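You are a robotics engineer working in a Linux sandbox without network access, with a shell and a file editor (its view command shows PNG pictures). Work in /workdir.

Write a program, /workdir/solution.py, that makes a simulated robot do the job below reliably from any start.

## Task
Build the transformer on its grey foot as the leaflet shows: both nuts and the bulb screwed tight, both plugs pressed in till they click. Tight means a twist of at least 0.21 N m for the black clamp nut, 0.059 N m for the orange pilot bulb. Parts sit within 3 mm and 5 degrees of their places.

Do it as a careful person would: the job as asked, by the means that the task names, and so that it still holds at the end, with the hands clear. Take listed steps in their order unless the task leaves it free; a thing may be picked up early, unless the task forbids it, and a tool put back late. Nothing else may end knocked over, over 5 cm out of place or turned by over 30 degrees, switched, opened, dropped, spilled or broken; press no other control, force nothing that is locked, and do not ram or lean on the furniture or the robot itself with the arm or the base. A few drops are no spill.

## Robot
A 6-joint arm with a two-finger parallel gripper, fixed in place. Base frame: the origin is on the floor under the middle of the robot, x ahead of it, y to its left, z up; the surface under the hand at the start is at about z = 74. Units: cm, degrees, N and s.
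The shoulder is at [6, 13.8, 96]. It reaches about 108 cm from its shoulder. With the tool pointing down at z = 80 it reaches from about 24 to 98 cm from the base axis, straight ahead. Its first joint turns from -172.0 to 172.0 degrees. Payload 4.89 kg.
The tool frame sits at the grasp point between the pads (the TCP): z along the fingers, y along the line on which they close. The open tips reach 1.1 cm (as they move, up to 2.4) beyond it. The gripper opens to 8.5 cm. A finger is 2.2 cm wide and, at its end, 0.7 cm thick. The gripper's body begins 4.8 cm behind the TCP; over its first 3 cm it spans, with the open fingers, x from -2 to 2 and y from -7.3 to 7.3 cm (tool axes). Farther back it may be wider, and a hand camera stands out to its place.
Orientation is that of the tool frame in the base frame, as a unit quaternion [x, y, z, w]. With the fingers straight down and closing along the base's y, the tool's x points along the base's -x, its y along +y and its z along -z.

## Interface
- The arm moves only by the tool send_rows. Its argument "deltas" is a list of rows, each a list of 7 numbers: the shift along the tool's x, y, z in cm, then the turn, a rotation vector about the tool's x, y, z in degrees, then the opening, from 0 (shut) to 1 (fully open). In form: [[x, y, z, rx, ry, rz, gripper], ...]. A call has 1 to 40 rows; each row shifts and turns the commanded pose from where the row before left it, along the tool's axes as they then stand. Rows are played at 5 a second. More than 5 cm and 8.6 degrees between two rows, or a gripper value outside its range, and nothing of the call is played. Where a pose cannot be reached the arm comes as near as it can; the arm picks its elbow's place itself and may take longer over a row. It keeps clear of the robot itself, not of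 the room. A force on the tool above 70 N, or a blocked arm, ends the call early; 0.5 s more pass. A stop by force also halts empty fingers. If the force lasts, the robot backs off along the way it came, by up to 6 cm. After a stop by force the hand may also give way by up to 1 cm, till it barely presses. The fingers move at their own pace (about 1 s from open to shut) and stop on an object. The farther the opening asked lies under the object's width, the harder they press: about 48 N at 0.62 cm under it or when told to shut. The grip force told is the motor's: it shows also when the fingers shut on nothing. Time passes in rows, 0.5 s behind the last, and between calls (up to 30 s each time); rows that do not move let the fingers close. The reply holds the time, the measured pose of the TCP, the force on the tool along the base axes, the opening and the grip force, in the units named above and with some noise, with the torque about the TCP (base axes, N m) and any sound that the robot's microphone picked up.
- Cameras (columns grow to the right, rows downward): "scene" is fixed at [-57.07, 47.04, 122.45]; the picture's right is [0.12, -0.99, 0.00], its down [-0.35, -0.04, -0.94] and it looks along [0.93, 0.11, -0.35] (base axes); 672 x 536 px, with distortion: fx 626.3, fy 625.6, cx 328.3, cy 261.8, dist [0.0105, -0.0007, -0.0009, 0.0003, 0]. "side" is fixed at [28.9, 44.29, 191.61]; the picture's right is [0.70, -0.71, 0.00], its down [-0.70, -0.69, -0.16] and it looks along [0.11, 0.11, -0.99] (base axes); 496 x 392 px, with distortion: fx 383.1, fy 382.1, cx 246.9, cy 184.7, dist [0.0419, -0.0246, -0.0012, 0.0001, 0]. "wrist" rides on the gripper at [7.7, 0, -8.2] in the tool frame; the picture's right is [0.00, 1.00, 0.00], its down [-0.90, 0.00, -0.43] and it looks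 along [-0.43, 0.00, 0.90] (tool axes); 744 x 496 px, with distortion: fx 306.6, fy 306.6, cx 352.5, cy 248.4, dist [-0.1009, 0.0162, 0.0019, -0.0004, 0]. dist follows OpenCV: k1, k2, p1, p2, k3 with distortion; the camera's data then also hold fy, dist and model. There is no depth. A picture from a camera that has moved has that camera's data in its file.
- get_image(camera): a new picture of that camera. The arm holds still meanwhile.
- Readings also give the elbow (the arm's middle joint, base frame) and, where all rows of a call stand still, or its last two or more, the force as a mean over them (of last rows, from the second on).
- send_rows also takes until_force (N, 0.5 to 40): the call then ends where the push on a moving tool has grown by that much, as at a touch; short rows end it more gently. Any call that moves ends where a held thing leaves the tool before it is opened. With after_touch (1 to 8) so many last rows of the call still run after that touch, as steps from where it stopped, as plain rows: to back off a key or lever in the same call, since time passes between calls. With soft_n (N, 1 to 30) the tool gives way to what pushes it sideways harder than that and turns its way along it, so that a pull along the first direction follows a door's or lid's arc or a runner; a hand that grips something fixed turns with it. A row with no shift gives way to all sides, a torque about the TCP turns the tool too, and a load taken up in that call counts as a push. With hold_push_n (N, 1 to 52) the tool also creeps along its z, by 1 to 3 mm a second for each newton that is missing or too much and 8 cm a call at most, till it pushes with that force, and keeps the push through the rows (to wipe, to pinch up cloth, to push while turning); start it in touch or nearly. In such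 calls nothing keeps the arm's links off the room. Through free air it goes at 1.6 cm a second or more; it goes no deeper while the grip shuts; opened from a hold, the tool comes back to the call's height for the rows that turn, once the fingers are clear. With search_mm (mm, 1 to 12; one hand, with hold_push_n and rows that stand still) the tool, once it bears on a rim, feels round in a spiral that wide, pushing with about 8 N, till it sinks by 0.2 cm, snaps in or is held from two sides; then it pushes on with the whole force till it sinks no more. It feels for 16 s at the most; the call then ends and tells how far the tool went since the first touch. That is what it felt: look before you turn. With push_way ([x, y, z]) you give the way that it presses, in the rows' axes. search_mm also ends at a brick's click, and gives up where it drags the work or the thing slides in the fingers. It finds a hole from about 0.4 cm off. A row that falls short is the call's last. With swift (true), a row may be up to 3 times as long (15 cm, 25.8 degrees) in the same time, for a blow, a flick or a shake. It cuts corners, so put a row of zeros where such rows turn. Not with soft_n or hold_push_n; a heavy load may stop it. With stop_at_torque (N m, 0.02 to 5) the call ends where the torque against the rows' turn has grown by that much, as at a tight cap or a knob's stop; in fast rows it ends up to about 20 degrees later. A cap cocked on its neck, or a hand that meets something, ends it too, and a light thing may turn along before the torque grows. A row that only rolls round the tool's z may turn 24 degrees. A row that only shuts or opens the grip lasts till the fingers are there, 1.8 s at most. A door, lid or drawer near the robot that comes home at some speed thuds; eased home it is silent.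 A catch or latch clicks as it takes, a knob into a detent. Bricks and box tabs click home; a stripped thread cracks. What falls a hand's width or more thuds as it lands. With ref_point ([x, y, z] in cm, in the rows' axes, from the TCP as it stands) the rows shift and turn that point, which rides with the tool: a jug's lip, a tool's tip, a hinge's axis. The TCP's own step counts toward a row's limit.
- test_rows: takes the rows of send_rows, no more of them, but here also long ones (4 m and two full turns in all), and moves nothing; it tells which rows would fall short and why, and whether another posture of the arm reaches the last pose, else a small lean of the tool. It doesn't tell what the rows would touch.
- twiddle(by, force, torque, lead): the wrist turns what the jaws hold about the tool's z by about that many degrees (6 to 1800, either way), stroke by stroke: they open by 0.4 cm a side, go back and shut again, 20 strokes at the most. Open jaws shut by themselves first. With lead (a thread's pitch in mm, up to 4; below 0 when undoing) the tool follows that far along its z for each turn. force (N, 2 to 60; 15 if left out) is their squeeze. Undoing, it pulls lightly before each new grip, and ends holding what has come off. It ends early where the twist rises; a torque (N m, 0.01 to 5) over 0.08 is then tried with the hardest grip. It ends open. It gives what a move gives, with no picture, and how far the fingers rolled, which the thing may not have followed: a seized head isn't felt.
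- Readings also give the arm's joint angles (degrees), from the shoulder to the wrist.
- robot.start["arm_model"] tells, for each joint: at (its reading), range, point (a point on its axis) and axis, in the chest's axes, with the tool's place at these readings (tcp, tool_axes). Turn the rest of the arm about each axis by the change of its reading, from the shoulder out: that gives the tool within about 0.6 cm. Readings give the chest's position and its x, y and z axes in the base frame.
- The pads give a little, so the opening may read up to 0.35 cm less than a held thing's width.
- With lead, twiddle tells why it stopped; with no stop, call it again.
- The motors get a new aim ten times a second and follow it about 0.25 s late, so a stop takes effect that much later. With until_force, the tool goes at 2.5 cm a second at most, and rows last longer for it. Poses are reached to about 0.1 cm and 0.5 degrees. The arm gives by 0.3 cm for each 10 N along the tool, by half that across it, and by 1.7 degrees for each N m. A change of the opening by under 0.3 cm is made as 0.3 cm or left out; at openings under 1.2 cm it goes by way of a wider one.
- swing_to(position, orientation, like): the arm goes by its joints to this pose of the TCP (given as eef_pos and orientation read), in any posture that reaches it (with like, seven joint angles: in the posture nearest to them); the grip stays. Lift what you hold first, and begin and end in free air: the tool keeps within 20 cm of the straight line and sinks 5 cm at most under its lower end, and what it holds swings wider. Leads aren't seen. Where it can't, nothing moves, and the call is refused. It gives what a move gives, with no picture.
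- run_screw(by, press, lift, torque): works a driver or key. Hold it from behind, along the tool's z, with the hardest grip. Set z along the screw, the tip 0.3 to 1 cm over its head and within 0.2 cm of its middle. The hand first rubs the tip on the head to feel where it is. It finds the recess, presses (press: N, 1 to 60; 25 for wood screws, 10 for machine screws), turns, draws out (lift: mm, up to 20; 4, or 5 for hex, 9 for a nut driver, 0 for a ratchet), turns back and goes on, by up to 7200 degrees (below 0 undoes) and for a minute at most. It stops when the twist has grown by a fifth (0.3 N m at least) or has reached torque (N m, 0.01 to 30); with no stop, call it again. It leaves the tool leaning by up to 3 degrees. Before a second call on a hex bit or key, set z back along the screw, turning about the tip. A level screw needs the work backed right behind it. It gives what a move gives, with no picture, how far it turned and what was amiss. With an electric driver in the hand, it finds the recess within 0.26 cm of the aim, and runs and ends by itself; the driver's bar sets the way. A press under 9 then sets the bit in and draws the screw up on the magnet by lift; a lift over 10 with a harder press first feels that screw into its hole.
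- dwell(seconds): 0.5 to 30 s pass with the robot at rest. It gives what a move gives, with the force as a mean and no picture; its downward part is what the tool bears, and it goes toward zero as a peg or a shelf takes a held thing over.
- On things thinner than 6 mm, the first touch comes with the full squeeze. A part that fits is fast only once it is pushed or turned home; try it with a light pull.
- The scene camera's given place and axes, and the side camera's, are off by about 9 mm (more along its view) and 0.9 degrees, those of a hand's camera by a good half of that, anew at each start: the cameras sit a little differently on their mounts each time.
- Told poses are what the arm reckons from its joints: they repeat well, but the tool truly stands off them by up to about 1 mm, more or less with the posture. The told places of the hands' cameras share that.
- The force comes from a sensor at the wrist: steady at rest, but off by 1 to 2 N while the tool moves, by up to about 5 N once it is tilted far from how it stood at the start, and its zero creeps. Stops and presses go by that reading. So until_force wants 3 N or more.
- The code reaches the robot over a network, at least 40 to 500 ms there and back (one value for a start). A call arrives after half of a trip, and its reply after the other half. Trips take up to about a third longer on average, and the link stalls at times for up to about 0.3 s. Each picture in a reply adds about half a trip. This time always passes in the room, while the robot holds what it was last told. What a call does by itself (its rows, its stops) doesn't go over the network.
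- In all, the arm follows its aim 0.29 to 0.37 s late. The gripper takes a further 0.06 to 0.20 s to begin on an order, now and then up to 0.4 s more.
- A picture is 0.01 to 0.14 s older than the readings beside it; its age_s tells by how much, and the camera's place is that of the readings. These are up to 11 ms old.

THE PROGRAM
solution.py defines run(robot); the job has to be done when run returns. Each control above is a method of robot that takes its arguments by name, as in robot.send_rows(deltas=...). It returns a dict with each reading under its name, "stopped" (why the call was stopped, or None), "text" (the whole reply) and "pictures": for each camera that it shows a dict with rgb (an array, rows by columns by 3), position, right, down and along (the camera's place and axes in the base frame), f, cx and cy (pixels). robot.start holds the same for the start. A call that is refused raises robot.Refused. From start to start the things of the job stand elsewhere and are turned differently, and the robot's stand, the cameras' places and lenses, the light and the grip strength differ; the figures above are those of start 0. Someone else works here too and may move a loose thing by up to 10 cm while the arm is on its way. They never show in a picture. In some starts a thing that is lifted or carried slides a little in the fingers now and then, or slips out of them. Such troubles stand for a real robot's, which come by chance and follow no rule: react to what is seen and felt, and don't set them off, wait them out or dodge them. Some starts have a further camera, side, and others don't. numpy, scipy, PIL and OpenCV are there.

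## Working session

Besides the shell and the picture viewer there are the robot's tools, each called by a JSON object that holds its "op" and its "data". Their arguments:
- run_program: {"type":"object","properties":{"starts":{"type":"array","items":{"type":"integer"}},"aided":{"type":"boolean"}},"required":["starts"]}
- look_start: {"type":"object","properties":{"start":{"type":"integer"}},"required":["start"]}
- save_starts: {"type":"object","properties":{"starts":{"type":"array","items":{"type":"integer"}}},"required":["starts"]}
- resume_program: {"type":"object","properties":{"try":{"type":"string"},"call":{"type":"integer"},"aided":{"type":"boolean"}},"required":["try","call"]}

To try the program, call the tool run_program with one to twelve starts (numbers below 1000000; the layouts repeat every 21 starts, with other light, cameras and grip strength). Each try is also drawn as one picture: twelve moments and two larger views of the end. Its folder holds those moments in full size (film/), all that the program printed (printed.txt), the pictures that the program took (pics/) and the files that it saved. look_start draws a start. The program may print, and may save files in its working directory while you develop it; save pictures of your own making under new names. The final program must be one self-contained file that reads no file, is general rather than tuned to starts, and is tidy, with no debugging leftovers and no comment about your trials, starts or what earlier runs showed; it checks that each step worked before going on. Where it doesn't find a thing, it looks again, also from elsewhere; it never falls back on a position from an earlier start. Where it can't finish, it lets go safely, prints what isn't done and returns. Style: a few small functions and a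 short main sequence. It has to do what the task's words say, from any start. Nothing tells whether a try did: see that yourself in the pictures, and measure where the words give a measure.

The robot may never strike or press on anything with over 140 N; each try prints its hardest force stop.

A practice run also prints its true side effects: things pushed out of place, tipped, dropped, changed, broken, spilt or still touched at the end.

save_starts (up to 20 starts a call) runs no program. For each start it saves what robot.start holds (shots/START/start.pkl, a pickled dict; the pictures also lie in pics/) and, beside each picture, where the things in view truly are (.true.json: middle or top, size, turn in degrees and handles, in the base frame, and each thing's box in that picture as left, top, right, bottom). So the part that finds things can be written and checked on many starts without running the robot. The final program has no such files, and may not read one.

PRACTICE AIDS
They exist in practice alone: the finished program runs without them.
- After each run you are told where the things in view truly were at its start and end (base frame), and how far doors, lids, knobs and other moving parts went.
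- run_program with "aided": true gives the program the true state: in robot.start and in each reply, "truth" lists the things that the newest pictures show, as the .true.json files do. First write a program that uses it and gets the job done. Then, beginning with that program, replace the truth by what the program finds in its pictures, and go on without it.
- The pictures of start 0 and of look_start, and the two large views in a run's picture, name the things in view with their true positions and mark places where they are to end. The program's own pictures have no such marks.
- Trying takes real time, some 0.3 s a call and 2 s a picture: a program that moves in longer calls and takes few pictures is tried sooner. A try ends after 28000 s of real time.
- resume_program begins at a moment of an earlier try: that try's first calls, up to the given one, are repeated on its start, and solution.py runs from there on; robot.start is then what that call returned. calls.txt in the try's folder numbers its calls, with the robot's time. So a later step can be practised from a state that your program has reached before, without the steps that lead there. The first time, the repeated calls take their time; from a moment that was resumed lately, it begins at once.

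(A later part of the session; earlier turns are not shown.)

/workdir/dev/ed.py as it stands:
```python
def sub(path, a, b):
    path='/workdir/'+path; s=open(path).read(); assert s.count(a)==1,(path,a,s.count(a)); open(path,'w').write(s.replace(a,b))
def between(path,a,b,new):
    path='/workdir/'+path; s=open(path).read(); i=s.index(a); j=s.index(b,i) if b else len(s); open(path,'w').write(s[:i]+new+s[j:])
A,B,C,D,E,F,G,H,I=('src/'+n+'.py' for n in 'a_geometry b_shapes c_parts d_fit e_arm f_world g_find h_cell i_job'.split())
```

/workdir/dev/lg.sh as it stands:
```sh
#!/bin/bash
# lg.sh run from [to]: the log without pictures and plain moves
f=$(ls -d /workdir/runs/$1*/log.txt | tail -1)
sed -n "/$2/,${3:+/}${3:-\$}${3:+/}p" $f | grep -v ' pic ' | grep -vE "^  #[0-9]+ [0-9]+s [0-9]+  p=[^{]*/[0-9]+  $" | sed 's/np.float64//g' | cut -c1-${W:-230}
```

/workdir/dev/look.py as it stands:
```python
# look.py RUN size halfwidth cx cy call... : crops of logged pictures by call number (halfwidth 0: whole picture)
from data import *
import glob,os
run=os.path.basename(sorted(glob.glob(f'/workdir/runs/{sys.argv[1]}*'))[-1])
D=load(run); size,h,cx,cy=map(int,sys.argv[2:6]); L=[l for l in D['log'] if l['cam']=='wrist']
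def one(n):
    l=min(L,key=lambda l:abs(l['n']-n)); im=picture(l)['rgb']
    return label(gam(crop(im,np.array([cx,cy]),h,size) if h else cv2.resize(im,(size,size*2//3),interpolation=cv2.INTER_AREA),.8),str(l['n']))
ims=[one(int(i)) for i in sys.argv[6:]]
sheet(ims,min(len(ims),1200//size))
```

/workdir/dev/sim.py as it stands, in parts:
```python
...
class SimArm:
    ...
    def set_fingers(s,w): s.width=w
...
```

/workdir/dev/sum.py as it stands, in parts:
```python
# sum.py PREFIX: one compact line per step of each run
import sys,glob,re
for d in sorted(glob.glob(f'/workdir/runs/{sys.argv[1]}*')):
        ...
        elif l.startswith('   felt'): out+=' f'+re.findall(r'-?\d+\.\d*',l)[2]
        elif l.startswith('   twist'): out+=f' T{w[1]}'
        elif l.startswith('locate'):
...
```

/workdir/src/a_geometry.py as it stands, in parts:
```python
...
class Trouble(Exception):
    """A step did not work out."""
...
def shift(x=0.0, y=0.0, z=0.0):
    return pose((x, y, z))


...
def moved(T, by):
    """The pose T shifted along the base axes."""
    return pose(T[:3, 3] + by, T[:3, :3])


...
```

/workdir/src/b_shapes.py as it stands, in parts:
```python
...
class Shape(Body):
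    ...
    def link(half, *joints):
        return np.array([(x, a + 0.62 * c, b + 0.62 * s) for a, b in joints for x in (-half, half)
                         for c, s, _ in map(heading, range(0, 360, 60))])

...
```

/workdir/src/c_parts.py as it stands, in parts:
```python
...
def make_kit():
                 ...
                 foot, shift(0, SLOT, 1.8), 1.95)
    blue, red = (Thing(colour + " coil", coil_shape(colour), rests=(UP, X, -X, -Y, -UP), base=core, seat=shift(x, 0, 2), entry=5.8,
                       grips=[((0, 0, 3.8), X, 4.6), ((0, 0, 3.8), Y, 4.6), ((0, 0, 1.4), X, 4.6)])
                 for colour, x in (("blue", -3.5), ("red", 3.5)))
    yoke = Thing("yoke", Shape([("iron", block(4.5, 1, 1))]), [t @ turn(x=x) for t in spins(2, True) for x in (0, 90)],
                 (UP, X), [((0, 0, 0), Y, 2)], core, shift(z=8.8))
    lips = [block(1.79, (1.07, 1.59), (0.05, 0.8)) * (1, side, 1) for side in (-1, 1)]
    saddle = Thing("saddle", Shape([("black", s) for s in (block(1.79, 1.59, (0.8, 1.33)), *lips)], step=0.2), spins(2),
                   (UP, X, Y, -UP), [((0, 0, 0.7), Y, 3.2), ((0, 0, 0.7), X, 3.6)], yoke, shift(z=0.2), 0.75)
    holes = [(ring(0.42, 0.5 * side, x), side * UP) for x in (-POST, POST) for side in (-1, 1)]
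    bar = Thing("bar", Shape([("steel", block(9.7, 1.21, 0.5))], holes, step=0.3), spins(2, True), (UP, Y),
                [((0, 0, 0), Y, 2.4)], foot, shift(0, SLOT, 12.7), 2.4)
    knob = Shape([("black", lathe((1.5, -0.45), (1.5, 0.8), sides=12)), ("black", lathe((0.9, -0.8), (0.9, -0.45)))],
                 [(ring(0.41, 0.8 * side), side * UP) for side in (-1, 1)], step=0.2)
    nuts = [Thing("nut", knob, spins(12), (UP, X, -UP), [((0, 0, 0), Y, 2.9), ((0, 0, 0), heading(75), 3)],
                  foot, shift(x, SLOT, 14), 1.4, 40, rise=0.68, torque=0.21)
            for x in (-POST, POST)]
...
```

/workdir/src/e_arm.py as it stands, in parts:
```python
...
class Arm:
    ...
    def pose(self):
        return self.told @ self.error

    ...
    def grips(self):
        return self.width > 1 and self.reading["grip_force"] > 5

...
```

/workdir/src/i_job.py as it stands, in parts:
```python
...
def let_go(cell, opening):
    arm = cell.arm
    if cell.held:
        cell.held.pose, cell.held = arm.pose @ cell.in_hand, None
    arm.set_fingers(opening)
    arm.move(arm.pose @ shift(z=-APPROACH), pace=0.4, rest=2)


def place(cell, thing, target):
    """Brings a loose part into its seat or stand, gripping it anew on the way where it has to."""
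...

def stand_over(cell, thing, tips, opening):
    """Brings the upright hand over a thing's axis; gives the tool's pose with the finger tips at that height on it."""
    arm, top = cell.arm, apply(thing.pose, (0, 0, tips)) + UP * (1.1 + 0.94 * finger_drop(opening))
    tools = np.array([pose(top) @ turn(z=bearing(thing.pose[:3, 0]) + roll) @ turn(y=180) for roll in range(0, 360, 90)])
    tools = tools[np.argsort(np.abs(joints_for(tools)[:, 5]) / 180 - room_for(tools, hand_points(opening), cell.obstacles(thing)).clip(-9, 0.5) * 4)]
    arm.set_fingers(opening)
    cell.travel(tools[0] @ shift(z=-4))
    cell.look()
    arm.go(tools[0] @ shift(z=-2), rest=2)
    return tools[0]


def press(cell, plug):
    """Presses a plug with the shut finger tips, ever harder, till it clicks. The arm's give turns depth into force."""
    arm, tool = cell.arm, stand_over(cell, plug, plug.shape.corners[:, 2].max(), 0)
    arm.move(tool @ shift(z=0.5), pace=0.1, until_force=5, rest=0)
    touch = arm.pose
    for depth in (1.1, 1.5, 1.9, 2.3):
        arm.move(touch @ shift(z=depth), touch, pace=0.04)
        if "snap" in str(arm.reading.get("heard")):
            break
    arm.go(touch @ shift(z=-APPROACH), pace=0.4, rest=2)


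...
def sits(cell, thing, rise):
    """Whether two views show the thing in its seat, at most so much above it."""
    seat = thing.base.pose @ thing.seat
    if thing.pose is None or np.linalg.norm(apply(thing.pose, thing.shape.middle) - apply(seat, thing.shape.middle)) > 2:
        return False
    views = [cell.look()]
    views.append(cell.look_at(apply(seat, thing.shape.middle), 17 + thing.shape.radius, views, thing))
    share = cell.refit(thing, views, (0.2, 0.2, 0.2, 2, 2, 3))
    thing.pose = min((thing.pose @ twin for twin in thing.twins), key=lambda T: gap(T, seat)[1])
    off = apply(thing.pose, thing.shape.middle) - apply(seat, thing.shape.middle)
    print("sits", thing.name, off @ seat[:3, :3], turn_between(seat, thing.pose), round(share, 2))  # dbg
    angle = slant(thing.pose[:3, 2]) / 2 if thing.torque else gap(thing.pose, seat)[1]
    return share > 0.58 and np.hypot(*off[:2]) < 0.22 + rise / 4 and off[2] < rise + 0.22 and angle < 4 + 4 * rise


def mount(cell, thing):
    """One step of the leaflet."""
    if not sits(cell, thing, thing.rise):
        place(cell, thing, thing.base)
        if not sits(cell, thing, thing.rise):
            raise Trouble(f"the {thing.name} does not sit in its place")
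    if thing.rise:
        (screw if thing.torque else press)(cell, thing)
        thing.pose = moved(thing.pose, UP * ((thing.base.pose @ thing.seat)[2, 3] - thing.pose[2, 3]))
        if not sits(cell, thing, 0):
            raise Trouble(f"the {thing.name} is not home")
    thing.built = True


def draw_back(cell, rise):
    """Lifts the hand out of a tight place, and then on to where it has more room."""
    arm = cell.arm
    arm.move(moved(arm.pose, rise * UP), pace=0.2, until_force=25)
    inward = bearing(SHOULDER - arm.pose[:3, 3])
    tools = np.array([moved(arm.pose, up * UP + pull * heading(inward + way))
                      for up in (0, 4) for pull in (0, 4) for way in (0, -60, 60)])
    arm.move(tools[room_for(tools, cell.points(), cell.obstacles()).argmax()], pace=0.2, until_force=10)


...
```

{"op": "run_program", "data": {"starts": [6,7,8]}}

```text
start 6: the program ran to its end; ended at 832 s after 389 calls; force stops 0; side effects: none; picture: runs/026_start6/film.png
truly, at the start (base frame, cm): transformer foot middle [40.1, 60.5, 81.3], turned -3.0 degrees; iron core middle [29.6, 42.4, 77.9], turned -54.0 degrees; blue coil middle [-4.0, 40.0, 77.2], turned -30.0 degrees; red coil middle [54.3, 32.2, 76.6], turned -29.0 degrees; iron yoke middle [15.8, 55.4, 75.9], turned -6.0 degrees; rubber saddle middle [17.2, 69.1, 75.2], turned 80.0 degrees; clamp bar middle [4.3, 71.1, 76.2], turned 10.0 degrees; black clamp nut middle [68.8, 58.7, 75.7], turned -39.0 degrees; black clamp nut middle [94.2, 54.4, 75.7], turned 81.0 degrees; yellow link plug middle [45.3, 45.9, 74.9], turned -171.0 degrees; white bulb holder middle [70.4, 50.3, 75.8], turned 98.0 degrees; orange pilot bulb middle [56.8, 55.0, 74.9], turned 153.0 degrees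; left transformer parts board middle [6.3, 59.2, 74.8], turned 10.0 degrees
truly, at the end (base frame, cm): transformer foot middle [40.1, 60.5, 81.3], turned -3.0 degrees; iron core middle [40.2, 61.5, 79.7], turned 177.0 degrees; blue coil middle [36.6, 59.8, 80.4], turned -3.0 degrees; red coil middle [43.6, 59.4, 80.4], turned -4.0 degrees; iron yoke middle [40.2, 61.5, 84.6], turned -3.0 degrees; rubber saddle middle [40.1, 61.5, 85.5], turned -3.0 degrees; clamp bar middle [40.1, 61.5, 86.7], turned -3.0 degrees; black clamp nut middle [31.9, 62.0, 88.8], turned -74.0 degrees; black clamp nut middle [48.3, 61.1, 88.8], turned 100.0 degrees; yellow link plug middle [36.4, 56.8, 79.8], turned 177.0 degrees; white bulb holder middle [43.3, 56.3, 80.4], turned 176.0 degrees; orange pilot bulb middle [43.3, 56.3, 83.3], turned -125.0 degrees; transformer leaflet middle [44.1, 81.6, 87.3], turned 1.0 degrees; right transformer parts board middle [79.1, 59.0, 75.2], turned 26.0 degrees; left transformer parts board middle [6.3, 59.2, 74.8], turned 10.0 degrees

start 7: the program ran to its end; ended at 860 s after 391 calls; force stops 0; side effects: none; picture: runs/026_start7/film.png
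truly, at the start (base frame, cm): transformer foot middle [42.0, 58.8, 81.3], turned 84.0 degrees; iron core middle [-0.7, 32.5, 77.9], turned 158.0 degrees; blue coil middle [11.1, 38.2, 77.5], turned -124.0 degrees; red coil middle [66.9, 48.8, 77.5], turned -9.0 degrees; iron yoke middle [-6.1, 50.6, 75.9], turned 37.0 degrees; rubber saddle middle [19.7, 68.9, 74.7], turned 17.0 degrees; clamp bar middle [3.2, 65.9, 76.2], turned -2.0 degrees; black clamp nut middle [82.1, 67.8, 75.7], turned 64.0 degrees; black clamp nut middle [82.1, 35.8, 74.8], turned 97.0 degrees; yellow link plug middle [55.9, 38.1, 74.9], turned 126.0 degrees; white bulb holder middle [64.1, 66.5, 75.8], turned -136.0 degrees; orange pilot bulb middle [84.8, 48.6, 75.8], turned 165.0 degrees; left transformer parts board middle [2.8, 53.9, 74.8], turned -2.0 degrees
truly, at the end (base frame, cm): transformer foot middle [42.0, 58.8, 81.3], turned 84.0 degrees; iron core middle [41.0, 59.0, 79.7], turned 84.0 degrees; blue coil middle [42.6, 55.3, 80.4], turned 84.0 degrees; red coil middle [43.3, 62.1, 80.4], turned 81.0 degrees; iron yoke middle [41.0, 58.9, 84.6], turned 83.0 degrees; rubber saddle middle [41.0, 58.7, 85.5], turned 83.0 degrees; clamp bar middle [41.0, 58.9, 86.7], turned 84.0 degrees; black clamp nut middle [40.1, 50.8, 88.8], turned 97.0 degrees; black clamp nut middle [41.9, 67.1, 88.8], turned 129.0 degrees; yellow link plug middle [45.6, 55.0, 79.8], turned -96.0 degrees; white bulb holder middle [46.3, 61.7, 80.3], turned -99.0 degrees; orange pilot bulb middle [46.3, 61.7, 83.2], turned -138.0 degrees; transformer leaflet middle [37.6, 83.4, 87.3], turned 0.0 degrees; right transformer parts board middle [72.5, 54.9, 75.2], turned 7.0 degrees
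! Trouble: the arm stopped on its way: stopped in row 13: the held thing left the tool; the commanded pose is now the measured one.
! Trouble: the arm stopped on its way: stopped in row 3: the held thing left the tool; the commanded pose is now the measured one.

start 8: the program ran to its end; ended at 848 s after 375 calls; force stops 0; side effects: none; picture: runs/026_start8/film.png
truly, at the start (base frame, cm): transformer foot middle [64.4, -10.8, 81.3], turned -93.0 degrees; iron core middle [52.2, -10.4, 77.9], turned 83.0 degrees; blue coil middle [36.8, 1.9, 76.6], turned -76.0 degrees; red coil middle [83.1, -38.6, 76.6], turned -2.0 degrees; iron yoke middle [67.0, 13.1, 75.4], turned 178.0 degrees; rubber saddle middle [38.7, 32.5, 75.2], turned -180.0 degrees; clamp bar middle [69.9, 28.6, 76.2], turned -79.0 degrees; black clamp nut middle [66.8, -30.2, 75.7], turned -28.0 degrees; black clamp nut middle [65.6, -47.1, 75.7], turned 153.0 degrees; yellow link plug middle [43.3, -46.4, 75.8], turned 69.0 degrees; white bulb holder middle [74.2, -47.0, 75.8], turned -179.0 degrees; orange pilot bulb middle [65.0, -59.8, 74.9], turned 97.0 degrees; right transformer parts board middle [59.2, -43.8, 75.2], turned -75.0 degrees
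truly, at the end (base frame, cm): transformer foot middle [64.4, -10.8, 81.3], turned -93.0 degrees; iron core middle [65.4, -10.9, 79.7], turned 87.0 degrees; blue coil middle [63.7, -7.3, 80.4], turned -93.0 degrees; red coil middle [63.3, -14.3, 80.4], turned -95.0 degrees; iron yoke middle [65.4, -10.9, 84.6], turned 87.0 degrees; rubber saddle middle [65.5, -10.9, 85.5], turned 87.0 degrees; clamp bar middle [65.4, -10.8, 86.7], turned 87.0 degrees; black clamp nut middle [65.8, -2.7, 88.8], turned 13.0 degrees; black clamp nut middle [64.9, -19.1, 88.8], turned 166.0 degrees; yellow link plug middle [60.7, -7.1, 79.8], turned 87.0 degrees; white bulb holder middle [60.2, -14.0, 80.3], turned 85.0 degrees; orange pilot bulb middle [60.2, -14.0, 83.2], turned -166.0 degrees; right transformer parts board middle [59.2, -43.8, 75.2], turned -75.0 degrees; transformer leaflet middle [88.1, -8.0, 87.3], turned -90.0 degrees
```

```bash
cd /workdir && python dev/sum.py 026; grep -h -A5 "^sits \(plug\|holder\)" runs/026*/log.txt | grep "^sits" | cut -c1-80 | head -12; grep -h snap runs/026*/log.txt | cut -c1-150; dev/lg.sh 026_start6 "== holder" "== bulb" | tail -8| cut -c1-150
```

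```text
026_start6: | park@32 SL51 f0.16 low0.61 | core@58 L0 | blue@80 L8 | red@102 L0 | yoke@124 L1 | sadd@146 L20 slid f-0.31 | bar@171 L1 | nut@193 L1 | nut@215 L30 | plug@237 BL0 L44 slid f-0.05 d0.4 s0.5 r0.4 d0.8 s0.4 r0.1 | hold@299 BL1 L44 | bulb@346 L23 f-0.1 slid f-0.12 T0.13 | end@389 t=876
026_start7: | park@32 SL26 slid f0.33 d1.0 s-0.2 | core@59 L0 | blue@81 L0 HEARD 'thud'}
      [! Trouble: the arm stopped on its way: stopped in row 13: the held thing left the tool; the commande] (blue coil 1.23 [-2.46  0.24 -0.02]) L8 | red@125 L0 | yoke@147 L2 | sadd@169 L3
      [! Trouble: the arm stopped on its way: stopped in row 3: the held thing left the tool; the commanded] L3 slid f0.13 | bar@215 L3 | nut@237 L31 | nut@259 L8 | plug@281 L44 d0.5 s-0.2 | hold@316 L37 d0.3 s-0.0 | bulb@350 L7 slid f-0.3 T0.11 | end@391 t=880
026_start8: | park@32 BL5 SL58 f-0.04 | core@73 L0 | blue@95 L0 | red@117 L0 | yoke@139 L28 | sadd@161 L11 slid f0.02 | bar@186 L4 d1.0 s0.0 | nut@209 L1 | nut@231 L1 | plug@253 L36 d0.5 s-0.0 | hold@287 BL1 L53 d0.5 s-0.1 | bulb@335 L0 f0.03 T0.11 | end@375 t=848
sits plug [ 0.03 -0.15  0.67] [ 0.02 -0.38 -1.63] 0.86
sits plug [ 0.08 -0.05 -0.02] [ 0.08 -0.17 -0.83] 0.93
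sits holder [ 0.03 -0.14  0.66] [-0.32  0.09  0.33] 0.85
sits holder [ 0.04 -0.12  0.09] [-0.09  1.37  0.23] 0.9
sits plug [-0.07  0.02  0.62] [-0.18  0.38  0.49] 0.89
sits plug [-0.08 -0.02 -0.09] [-0.84  0.19  0.23] 0.94
sits holder [-0.11  0.13  0.57] [-0.02  0.28 -0.82] 0.92
sits holder [-0.09  0.1  -0.  ] [-0.91 -0.13 -0.77] 0.87
sits plug [-0.01 -0.08  0.59] [ 1.34 -0.22 -0.57] 0.89
sits plug [-0.07 -0.01 -0.05] [-0.09  0.54 -0.28] 0.93
sits holder [0.   0.01 0.51] [-0.32  0.07  0.16] 0.92
sits holder [ 0.   -0.02 -0.03] [-0.59  0.28  0.13] 0.9
  #295 596s 22  p=36.48 56.73 84.40 F=-0.3 0.4 0.8 M=-0.03 -0.04 -0.01 w=0.0/37  {'heard': 'snap'}
  #342 681s 13  p=43.43 56.27 85.37 F=-0.2 0.1 0.2 M=0.01 -0.02 -0.01 w=0.0/37  {'heard': 'snap'}
  #312 612s 22  p=45.64 54.93 84.33 F=0.8 0.2 0.4 M=-0.03 0.13 0.01 w=0.0/32  {'heard': 'snap'}
  #346 701s 18  p=46.30 61.79 85.24 F=1.6 0.5 -0.8 M=-0.07 0.24 0.00 w=0.0/33  {'heard': 'snap'}
  #283 596s 18  p=60.62 -6.97 84.37 F=1.2 0.4 -0.8 M=-0.07 0.18 -0.02 w=0.0/33  {'heard': 'snap'}
  #331 701s 13  p=60.37 -14.06 85.30 F=0.9 0.8 -0.4 M=-0.11 0.16 -0.02 w=0.0/33  {'heard': 'snap'}
      base [0.01 0.02 0.01] [-0.02  0.   -0.12] 0.96
  #331 662s 9 until_force=7 p=43.32 54.63 82.89 F=2.3 1.1 -2.8 M=-0.18 0.17 0.02 w=3.6/46 stopped in row 8: touch 
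down to 0.17
sits holder [ 0.03 -0.14  0.66] [-0.32  0.09  0.33] 0.85
  #341 678s 6 until_force=5 p=43.46 56.32 85.38 F=0.3 -0.2 0.6 M=0.11 0.00 0.01 w=0.0/36 stopped in row 6: touch 
  #342 681s 13  p=43.43 56.27 85.37 F=-0.2 0.1 0.2 M=0.01 -0.02 -0.01 w=0.0/37  {'heard': 'snap'}
sits holder [ 0.04 -0.12  0.09] [-0.09  1.37  0.23] 0.9
== bulb 346 t=716
```

```bash
cd /workdir && for n in yoke saddle core bar "blue coil" "red coil"; do echo -n "$n: "; grep -h "^sits $n" runs/02[0-6]*/log.txt | sed 's/[][]/ /g; s/ coil//' | awk '{printf "(%s %s %s)",$3,$4,$8}'; echo; done; ls runs/026_start7; grep -v "^  #" runs/026_start7/log.txt | sed -n '/== saddle/,/== bar/p' | cut -c1-140; head -c 600 runs/026_start7/*.json 2>/dev/null
```

```text
yoke: (-0.06 0.02 -0.02)(0.07 -0. -0.11)(0.06 0.07 -0.38)(-0.01 0.02 -0.51)(0.02 -0.02 0.02)(-0.03 0. -0.08)(-0.04 -0.06 0.17)(-0.02 0.01 -0.01)(-0.03 -0.04 -0.21)(0.05 0.04 0.05)
saddle: (-0.04 -0.05 0.13)(-0.12 0.1 -0.83)(-0. -0.02 0.09)(-0.22 0.03 0.28)(-0.3 0.1 0.14)(0.02 -0. 0.4)(-0.28 -0.01 0.21)(-0.28 -0.1 0.45)(-0.01 0.03 -0.07)(-0.14 -0.03 0.16)(-0.14 -0. 0.58)(-0.02 0.11 -0.43)
core: (-0.03 -0.01 -0.04)(-0. -0. 0.11)(-0.05 0.04 0.01)(-0.01 -0. -0.24)(0.01 -0. -0.)(0.01 0.06 0.21)(-0.02 -0.04 0.23)(0.01 0.03 -0.05)(0.06 -0.06 0.21)(0.01 0.02 0.16)
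bar: (0.02 -0.03 -0.08)(0.03 0.02 -0.2)(-0.06 0.03 -0.02)(-0.02 0.05 0.02)(0.05 -0. 0.22)(-0.05 -0.01 -0.01)(-0.05 0.01 -0.31)(-0.1 -0.07 0.08)
blue coil: (-0.03 0.09 0.04)(-0.04 0.01 0.12)(-0.05 0.06 0.1)(-0.04 0.03 -0.31)(-0.03 -0.01 -0.27)(-0.05 0.11 -0.1)(-0.06 0.02 0.06)(-0.03 0.08 -0.33)(0.05 -0.03 -0.24)(-0.03 0.07 0.13)
red coil: (-0.03 0.04 -0.38)(-0.07 0.02 -0.19)(-0.06 0.06 -0.18)(-0.03 0.05 -0.07)(-0.02 -0.04 -0.47)(-0.04 -0.03 0.09)(0.01 0.02 0.38)(-0.06 0.03 -0.1)(-0.02 -0.02 -0.3)(-0. 0.05 -0.16)
calls.txt
film
film.png
log.pkl
log.txt
pics
printed.txt
solution.py
== saddle 169 t=314
locate saddle 1.24 [ 0.03  0.04 -0.04]
take saddle shift [0.02 1.25] [0.9  0.87] lean 3.0 grasp [-0.    0.    2.62] [0. 1. 0.] [ 0.  0. -1.] 4.8 yoke
! Trouble: the arm stopped on its way: stopped in row 3: the held thing left the tool; the commanded pose is now the measured one.
locate saddle 1.29 [-0.1  -0.05  0.07]
take saddle shift [0.02 1.38] [0.88 0.87] lean 3.0 grasp [0.   0.   2.62] [ 0. -1.  0.] [-0.  0. -1.] 4.8 yoke
   slid? 0.51 0.72
   held [-0.04  0.01  0.03] [ 0.03  1.52 -0.02] 0.72
      base [0.   0.01 0.  ] [-0.   0.  -0.1] 0.79
   felt [-0.09  0.    0.13]
   held [-0.  0. -0.] [ 0.03  0.06 -0.03] 0.74
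      base [ 0.01 -0.    0.  ] [ 0.   -0.    0.12] 0.93
down to -0.03
sits saddle [-0.14 -0.    0.02] [ 1.39 -0.55  0.58] 0.85
== bar 215 t=380
```

```bash
cd /workdir/dev && python - <<'EOF'
from ed import *
sub(C,'yoke, shift(z=0.2), 0.75)','yoke, shift(z=0.2), 0.8)')
sub(I,'for depth in (1.1, 1.5, 1.9, 2.3):','for depth in (1.5, 1.9, 2.3):')
sub(I,'def stand_over(cell, thing, tips, opening):','def stand_over(cell, thing, tips, opening, rolls=(0, 90, 180, 270)):')
sub(I,'for roll in range(0, 360, 90)])','for roll in rolls])')
sub(I,'''    return share > 0.58 and np.hypot(*off[:2]) < 0.22 + rise / 4 and''','''    play = 0.25 + rise / 4 if thing.entry > 1 else 0.17
    return share > 0.58 and np.hypot(*off[:2]) < play and''')
between(I,'def mount(','def draw_back','''def nominal(thing):
    return nominal(thing.base) @ thing.seat if thing.base else thing.pose


def straighten(cell, thing):
    """A coil has play round its leg; a grip on what it carries, just where that belongs, turns it straight."""
    (middle, _, width), link = thing.grips[0], thing
    while link.base.base:
        link.pose, link = nominal(link), link.base
    cell.arm.go(stand_over(cell, thing, middle[2] - 0.2, width + 1.4, (90, 270)), until_force=8, rest=2)
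    cell.arm.set_fingers(width - 0.3)
    let_go(cell, width + LOOSE)


def mount(cell, thing):
    """One step of the leaflet."""
    if not sits(cell, thing, thing.rise):
        place(cell, thing, thing.base)
        if not sits(cell, thing, thing.rise):
            raise Trouble(f"the {thing.name} does not sit in its place")
    if thing.rise:
        (screw if thing.torque else press)(cell, thing)
        thing.pose = moved(thing.pose, UP * ((thing.base.pose @ thing.seat)[2, 3] - thing.pose[2, 3]))
        if not sits(cell, thing, 0):
            raise Trouble(f"the {thing.name} is not home")
    print("off nominal", (inv(nominal(thing)) @ thing.pose)[:3, 3])  # dbg
    if thing.stands and np.hypot(*(thing.pose - nominal(thing))[:2, 3]) > 0.15:
        straighten(cell, thing)
        if not sits(cell, thing, 0):
            raise Trouble(f"the {thing.name} is not home")
    thing.built = True


''')
sub('dev/sum.py',"        elif l.startswith('   twist')","        elif l.startswith('off nominal'): v=np.hypot(*map(float,re.findall(r'-?\\d+\\.\\d*',l)[:2])); out+=f' OFF{v:.2f}'*int(v>.15)\n        elif l.startswith('   twist')")
sub('dev/sum.py',"import sys,glob,re","import sys,glob,re,numpy as np")
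EOF
```

```text
(no output)
```

{"op": "run_program", "data": {"starts": [2,9,10,12]}}

```text
start 2: the program ran to its end; ended at 900 s after 402 calls; force stops 0; side effects: none; picture: runs/027_start2/film.png
truly, at the start (base frame, cm): transformer foot middle [73.4, 28.5, 81.3], turned -32.0 degrees; iron core middle [46.7, 33.3, 78.8], turned 41.0 degrees; blue coil middle [51.3, 16.9, 76.6], turned 155.0 degrees; red coil middle [86.3, -14.3, 77.3], turned -161.0 degrees; iron yoke middle [63.2, 41.5, 75.0], turned -158.0 degrees; rubber saddle middle [28.4, 55.2, 74.7], turned -26.0 degrees; clamp bar middle [53.1, 55.5, 76.2], turned -44.0 degrees; black clamp nut middle [63.8, 15.5, 74.8], turned -157.0 degrees; black clamp nut middle [109.2, 25.4, 74.8], turned -169.0 degrees; yellow link plug middle [64.2, 0.7, 74.9], turned -108.0 degrees; white bulb holder middle [82.8, 2.2, 75.1], turned 66.0 degrees; orange pilot bulb middle [87.2, -4.6, 75.8], turned 36.0 degrees; left transformer parts board middle [44.7, 46.9, 74.8], turned -44.0 degrees
truly, at the end (base frame, cm): transformer foot middle [73.4, 28.5, 81.3], turned -32.0 degrees; iron core middle [73.9, 29.3, 79.7], turned -32.0 degrees; blue coil middle [69.9, 29.5, 80.4], turned -33.0 degrees; red coil middle [75.8, 25.7, 80.4], turned -33.0 degrees; iron yoke middle [73.9, 29.4, 84.6], turned 148.0 degrees; rubber saddle middle [73.9, 29.4, 85.5], turned -32.0 degrees; clamp bar middle [73.9, 29.3, 86.7], turned -32.0 degrees; black clamp nut middle [67.0, 33.7, 88.8], turned 165.0 degrees; black clamp nut middle [80.9, 24.9, 88.8], turned -140.0 degrees; yellow link plug middle [68.2, 27.0, 79.8], turned 147.0 degrees; white bulb holder middle [74.2, 23.2, 80.3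], turned 147.0 degrees; orange pilot bulb middle [74.2, 23.2, 83.2], turned 156.0 degrees; transformer leaflet middle [88.4, 44.2, 87.3], turned -44.0 degrees; right transformer parts board middle [97.7, -0.7, 75.2], turned -36.0 degrees; left transformer parts board middle [44.7, 46.9, 74.8], turned -44.0 degrees
! Trouble: the fingers missed the yoke.

start 9: the program ran to its end; ended at 954 s after 381 calls; force stops 0; side effects: none; picture: runs/027_start9/film.png
truly, at the start (base frame, cm): transformer foot middle [63.3, -7.0, 81.3], turned -69.0 degrees; iron core middle [42.1, 10.2, 77.9], turned 35.0 degrees; blue coil middle [90.5, 28.7, 76.6], turned 87.0 degrees; red coil middle [84.8, -38.3, 76.6], turned 54.0 degrees; iron yoke middle [52.4, 25.8, 75.9], turned -91.0 degrees; rubber saddle middle [64.7, 38.2, 75.2], turned -31.0 degrees; clamp bar middle [74.9, 22.3, 76.2], turned -102.0 degrees; black clamp nut middle [76.7, -42.3, 75.7], turned -50.0 degrees; black clamp nut middle [58.0, -51.0, 75.1], turned -130.0 degrees; yellow link plug middle [66.5, -26.7, 75.8], turned 179.0 degrees; white bulb holder middle [72.1, -52.8, 74.9], turned -148.0 degrees; orange pilot bulb middle [62.2, -58.7, 74.9], turned -174.0 degrees; right transformer parts board middle [60.6, -36.8, 75.2], turned -82.0 degrees
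truly, at the end (base frame, cm): transformer foot middle [63.3, -7.0, 81.3], turned -69.0 degrees; iron core middle [64.2, -6.7, 79.7], turned -68.0 degrees; blue coil middle [61.0, -4.1, 80.4], turned -69.0 degrees; red coil middle [63.6, -10.6, 80.4], turned -71.0 degrees; iron yoke middle [64.3, -6.6, 84.6], turned 111.0 degrees; rubber saddle middle [64.3, -6.5, 85.5], turned -69.0 degrees; clamp bar middle [64.2, -6.7, 86.7], turned 111.0 degrees; black clamp nut middle [61.2, 1.0, 88.8], turned -29.0 degrees; black clamp nut middle [67.2, -14.3, 88.8], turned -109.0 degrees; yellow link plug middle [58.2, -5.2, 79.8], turned 111.0 degrees; white bulb holder middle [60.8, -11.6, 80.3], turned 109.0 degrees; orange pilot bulb middle [60.8, -11.6, 83.2], turned -78.0 degrees; right transformer parts board middle [60.6, -36.8, 75.2], turned -82.0 degrees; transformer leaflet middle [88.4, -9.3, 87.3], turned -90.0 degrees; left transformer parts board middle [63.2, 24.7, 74.8], turned -102.0 degrees
! Trouble: the arm stopped on its way: stopped in row 3: the held thing left the tool; the commanded pose is now the measured one.

start 10: the program ran to its end; ended at 958 s after 462 calls; force stops 1, the hardest at 70 N; side effects: none; picture: runs/027_start10/film.png
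truly, at the start (base frame, cm): transformer foot middle [63.2, -7.6, 81.3], turned -63.0 degrees; iron core middle [66.8, 44.8, 77.9], turned 177.0 degrees; blue coil middle [58.8, 18.4, 77.5], turned 163.0 degrees; red coil middle [71.3, -51.0, 77.5], turned 120.0 degrees; iron yoke middle [51.2, 20.4, 75.9], turned -100.0 degrees; rubber saddle middle [46.6, 31.0, 75.6], turned -171.0 degrees; clamp bar middle [73.7, 28.2, 76.2], turned -94.0 degrees; black clamp nut middle [80.1, -45.9, 74.8], turned 97.0 degrees; black clamp nut middle [59.2, -57.2, 75.3], turned -92.0 degrees; yellow link plug middle [43.4, -47.4, 74.9], turned -28.0 degrees; white bulb holder middle [56.5, -49.0, 75.9], turned 165.0 degrees; orange pilot bulb middle [75.8, -28.3, 74.9], turned 66.0 degrees
truly, at the end (base frame, cm): transformer foot middle [63.1, -7.7, 81.3], turned -63.0 degrees; iron core middle [64.1, -7.2, 79.7], turned 117.0 degrees; blue coil middle [60.8, -5.0, 80.4], turned -64.0 degrees; red coil middle [63.9, -11.2, 80.4], turned -64.0 degrees; iron yoke middle [64.0, -7.2, 84.6], turned 118.0 degrees; rubber saddle middle [63.9, -7.1, 85.5], turned 118.0 degrees; clamp bar middle [64.1, -7.3, 86.7], turned 117.0 degrees; black clamp nut middle [60.3, 0.1, 88.8], turned 103.0 degrees; black clamp nut middle [67.8, -14.5, 88.8], turned -19.0 degrees; yellow link plug middle [58.1, -6.3, 79.8], turned 116.0 degrees; white bulb holder middle [61.2, -12.6, 80.3], turned 116.0 degrees; orange pilot bulb middle [76.0, -28.5, 74.9], turned 66.0 degrees; right transformer parts board middle [61.5, -43.6, 75.2], turned -84.0 degrees; transformer leaflet middle [88.1, -8.0, 87.3], turned -90.0 degrees
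! Trouble: the fingers missed the bulb.
! Trouble: the fingers missed the bulb.
! Trouble: the saddle does not sit in its place.
! Trouble: the fingers missed the bulb.
! Trouble: the fingers missed the bulb.
! Trouble: the fingers missed the bulb.
! GAVE UP bulb

start 12: the program ran to its end; ended at 1049 s after 463 calls; force stops 0; side effects: none; picture: runs/027_start12/film.png
truly, at the start (base frame, cm): transformer foot middle [48.2, 58.0, 81.3], turned -3.0 degrees; iron core middle [18.0, 43.7, 78.8], turned -26.0 degrees; blue coil middle [42.2, 35.6, 76.6], turned -49.0 degrees; red coil middle [67.4, 65.2, 77.5], turned 8.0 degrees; iron yoke middle [15.3, 86.1, 75.0], turned 42.0 degrees; rubber saddle middle [2.7, 56.8, 75.6], turned -127.0 degrees; clamp bar middle [8.8, 69.7, 76.2], turned 15.0 degrees; black clamp nut middle [57.6, 35.0, 74.8], turned 115.0 degrees; black clamp nut middle [89.8, 45.8, 75.7], turned -20.0 degrees; yellow link plug middle [73.9, 40.0, 75.8], turned -5.0 degrees; white bulb holder middle [72.0, 64.8, 75.8], turned 17.0 degrees; orange pilot bulb middle [68.0, 48.3, 74.9], turned -110.0 degrees
truly, at the end (base frame, cm): transformer foot middle [48.2, 58.0, 81.3], turned -3.0 degrees; iron core middle [48.2, 59.0, 79.7], turned -3.0 degrees; blue coil middle [44.6, 57.2, 80.4], turned -3.0 degrees; red coil middle [51.6, 56.8, 80.4], turned -5.0 degrees; iron yoke middle [48.2, 59.0, 84.6], turned -4.0 degrees; rubber saddle middle [48.0, 59.0, 85.5], turned 176.0 degrees; clamp bar middle [48.2, 59.0, 86.7], turned -3.0 degrees; black clamp nut middle [56.4, 58.6, 88.8], turned 103.0 degrees; black clamp nut middle [40.1, 59.4, 88.8], turned 3.0 degrees; yellow link plug middle [44.4,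 54.2, 79.8], turned 177.0 degrees; white bulb holder middle [51.3, 53.8, 80.3], turned 175.0 degrees; orange pilot bulb middle [51.3, 53.7, 83.2], turned -126.0 degrees; transformer leaflet middle [49.6, 83.3, 87.3], turned 0.0 degrees; right transformer parts board middle [80.8, 55.8, 75.2], turned 10.0 degrees; left transformer parts board middle [12.0, 58.2, 74.8], turned 15.0 degrees
! Trouble: the fingers missed the bulb.
! Trouble: the arm stopped on its way: stopped in row 4: the held thing left the tool; the commanded pose is now the measured one.
```

```bash
cd /workdir && python dev/sum.py 027; dev/lg.sh 027_start10 "== park" "== core" | cut -c1-190 | head -40; grep -B3 -A2 "passed its limit" runs/027_start10/log.txt | cut -c1-220
```

```text
027_start10: | park@32 SL43
      [! Trouble: the fingers missed the bulb.] SL43
      [! Trouble: the fingers missed the bulb.] | core@72 L0 | blue@94 L0 slid f0.01 | red@119 L0 | yoke@141 L1 | sadd@163 L6 slid f-0.27
      [! Trouble: the saddle does not sit in its place.] L7 slid f0.17 OFF0.16 | bar@226 L1 | nut@248 L7 | nut@270 L18 | plug@292 L37 d0.5 s0.0 OFF0.17 | hold@336 L52 d0.8 s0.0 OFF0.15 | bulb@380 L44
      [! Trouble: the fingers missed the bulb.] L29
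      [! Trouble: the fingers missed the bulb.] L43
      [! Trouble: the fingers missed the bulb.]
      [! GAVE UP bulb] | end@462 t=773
027_start12: | park@32 (bulb 0.2 [-4.86 -4.14  0.09]) (bulb 0.97 [-4.83 -4.07  0.06]) SL29
      [! Trouble: the fingers missed the bulb.] (bulb 0.65 [ 3.4   3.13 -0.78]) BL9 SL45 f0.04 | core@119 L0 | blue@141 L0 | red@163 L7
      [! Trouble: the arm stopped on its way: stopped in row 4: the held thing left the tool; the commanded] (red coil 1.14 [ 6.74 -2.91  0.63]) L20 | yoke@211 (yoke 0.82 [ 4.84  9.94 -1.21]) (yoke 0.92 [ 4.61 -0.09 -0.22]) (yoke 0.78 [-9.55 -9.82  1.2 ]) L7 | sadd@245 L4 low0.56 f0.02 OFF0.22 | bar@270 L2 | nut@292 L16 | nut@314 L1 | plug@336 L68 slid f0.15 d0.2 s-0.1 | hold@372 L45 slid f-0.04 d0.8 s0.4 r0.0 | bulb@409 L15 f-0.22 low0.64 f-0.16 T0.1 OFF0.18 | end@463 t=930
027_start2: | park@32 BL2 SL60 f0.27 d0.9 s-0.1 | core@74 L0 | blue@96 L0 | red@118 L9 | yoke@140 L1
      [! Trouble: the fingers missed the yoke.] (yoke 0.92 [-5.17 -7.27 -0.15]) L8 | sadd@186 L2 slid f-0.06 | bar@211 L2 | nut@233 L1 | nut@255 BL50 L1 | plug@292 L46 d0.3 s0.0 | hold@325 L26 slid f0.23 d0.2 s-0.1 | bulb@361 L16 low0.36 f-0.45 low0.44 d0.3 s0.1 T0.14 | end@402 t=936
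027_start9: | park@32 SL28 slid f-0.04 low0.61 | core@58 L1 | blue@80 L0 slid f-0.03 | red@105 L0 | yoke@127 L2 | sadd@149 L19
      [! Trouble: the arm stopped on its way: stopped in row 3: the held thing left the tool; the commanded] (saddle 1.08 [-0.69 -1.27  0.48]) L14 slid f-0.08 low0.59 OFF0.23 | bar@195 L0 | nut@217 L2 | nut@239 L22 | plug@261 BL3 L44 d0.5 s0.0 | hold@309 L39 | bulb@341 L0 f-0.08 low0.62 T0.11 | end@381 t=816
== park 32 t=119
locate bulb 1.2 [-0.01 -0.03 -0.12]
take bulb shift [0.03 1.08] [0.89 0.85] lean 43.0 grasp [1.92 0.   4.12] [0. 1. 0.] [-0.71  0.   -0.71] 2.5 board
  #41 119s 3 until_force=8 p=73.65 -27.45 76.88 F=-2.4 1.0 -0.3 M=-0.12 -0.33 0.07 w=2.56/0  
! Trouble: the fingers missed the bulb.
  #45 125s 3 until_force=25 p=70.59 -25.98 81.53 F=-2.5 0.7 -0.8 M=-0.13 -0.36 0.08 w=1.57/0  
  #46 127s 2 until_force=10 p=70.59 -25.98 81.52 F=-2.4 0.9 -0.9 M=-0.13 -0.34 0.08 w=1.57/0  
locate bulb 1.2 [ 0.14 -0.1   0.01]
take bulb shift [0.01 0.75] [0.89 0.82] lean 43.0 grasp [1.92 0.   4.52] [0. 1. 0.] [-0.71  0.   -0.71] 2.5 board
  #67 172s 3 until_force=8 p=73.45 -27.46 76.90 F=-2.7 0.8 -0.5 M=-0.11 -0.34 0.07 w=2.56/0  
! Trouble: the fingers missed the bulb.
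  #71 178s 3 until_force=25 p=70.31 -26.23 81.51 F=-2.1 1.3 -0.5 M=-0.16 -0.31 -0.01 w=1.57/0  
  #72 180s 2 until_force=10 p=70.31 -26.23 81.50 F=-2.2 1.3 -0.6 M=-0.15 -0.32 0.00 w=1.57/0  
== core 72 t=198
  #318 pic 106 plug
  #319 667s 3  p=58.01 -6.42 86.40 F=0.6 -0.2 -0.1 M=0.03 0.00 0.02 w=0.0/34  
  #320 669s 6 until_force=5 p=58.05 -6.45 84.30 F=0.9 -0.1 1.4 M=0.01 0.13 0.01 w=0.0/34 stopped in row 6: touch 
  #321 672s 18  p=58.11 -6.46 83.74 F=0.4 1.1 2.1 M=-0.04 0.10 -0.02 w=0.0/32 stopped in row 10: the force on the tool passed its limit at 70 N (the readings are from after the stop) {'heard': 'snap'}
  #322 674s 6  p=57.96 -6.53 89.28 F=0.0 -0.2 -0.4 M=0.06 -0.02 -0.01 w=0.0/34  
  #323 pic 107 plug
```

```bash
cd /workdir/dev && sed -n '/== park/,/Trouble/p' ../runs/027_start10/log.txt | cut -c1-150; ./lg.sh 027_start10 "== bulb" | grep -A2 "^take" | cut -c1-190; OMP_NUM_THREADS=1 python look.py 027_start10 400 110 352 270 34 36 39
```

```text
== park 32 t=119
  #33 95s 10  p=76.51 -29.42 84.38 F=1.0 -0.2 -0.0 M=-0.01 0.03 -0.02 w=8.51/0  
  #34 pic 19 park
  #35 100s 18  p=74.57 -28.48 84.46 F=0.3 -0.2 -0.1 M=0.05 0.04 0.00 w=8.51/0  
  #36 pic 20 park
locate bulb 1.2 [-0.01 -0.03 -0.12]
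  #37 109s 2  p=74.57 -28.47 84.45 F=0.4 -0.3 -0.2 M=0.06 0.08 0.01 w=2.56/0  
  #38 114s 23  p=70.63 -25.90 80.46 F=-2.0 1.0 -0.3 M=-0.19 -0.33 0.02 w=2.56/0  
  #39 pic 21 park
take bulb shift [0.03 1.08] [0.89 0.85] lean 43.0 grasp [1.92 0.   4.12] [0. 1. 0.] [-0.71  0.   -0.71] 2.5 board
  #40 116s 3  p=71.88 -26.53 79.10 F=-2.3 0.7 -0.3 M=-0.11 -0.28 0.06 w=2.56/0  
  #41 119s 3 until_force=8 p=73.65 -27.45 76.88 F=-2.4 1.0 -0.3 M=-0.12 -0.33 0.07 w=2.56/0  
  #42 120s 2  p=73.64 -27.46 76.88 F=-2.6 1.2 -0.2 M=-0.12 -0.29 0.04 w=1.57/0  
! Trouble: the fingers missed the bulb.
take bulb shift [0.03 0.55] [0.93 0.81] lean 44.0 grasp [1.92 0.   4.52] [0. 1. 0.] [-0.71  0.   -0.71] 2.5 holder
  #389 822s 3 until_force=8 p=73.33 -27.42 76.96 F=-2.4 0.9 -0.7 M=-0.12 -0.36 0.07 w=2.53/0  
! Trouble: the fingers missed the bulb.
--
take bulb shift [0.03 3.15] [0.96 0.9 ] lean 29.0 grasp [-2.35  0.    3.96] [ 0. -1.  0.] [ 0.87  0.   -0.5 ] 2.5 holder
  #415 870s 3 until_force=8 p=74.12 -27.32 77.15 F=-0.9 0.5 -0.4 M=-0.09 -0.13 0.05 w=2.53/0  
! Trouble: the fingers missed the bulb.
--
take bulb shift [0.03 2.98] [0.87 0.88] lean 43.0 grasp [1.92 0.   4.52] [0. 1. 0.] [-0.71  0.   -0.71] 2.5 holder
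  #457 949s 3 until_force=8 p=73.57 -27.44 76.96 F=-2.4 0.8 -0.3 M=-0.07 -0.27 0.08 w=2.53/0  
! Trouble: the fingers missed the bulb.
```

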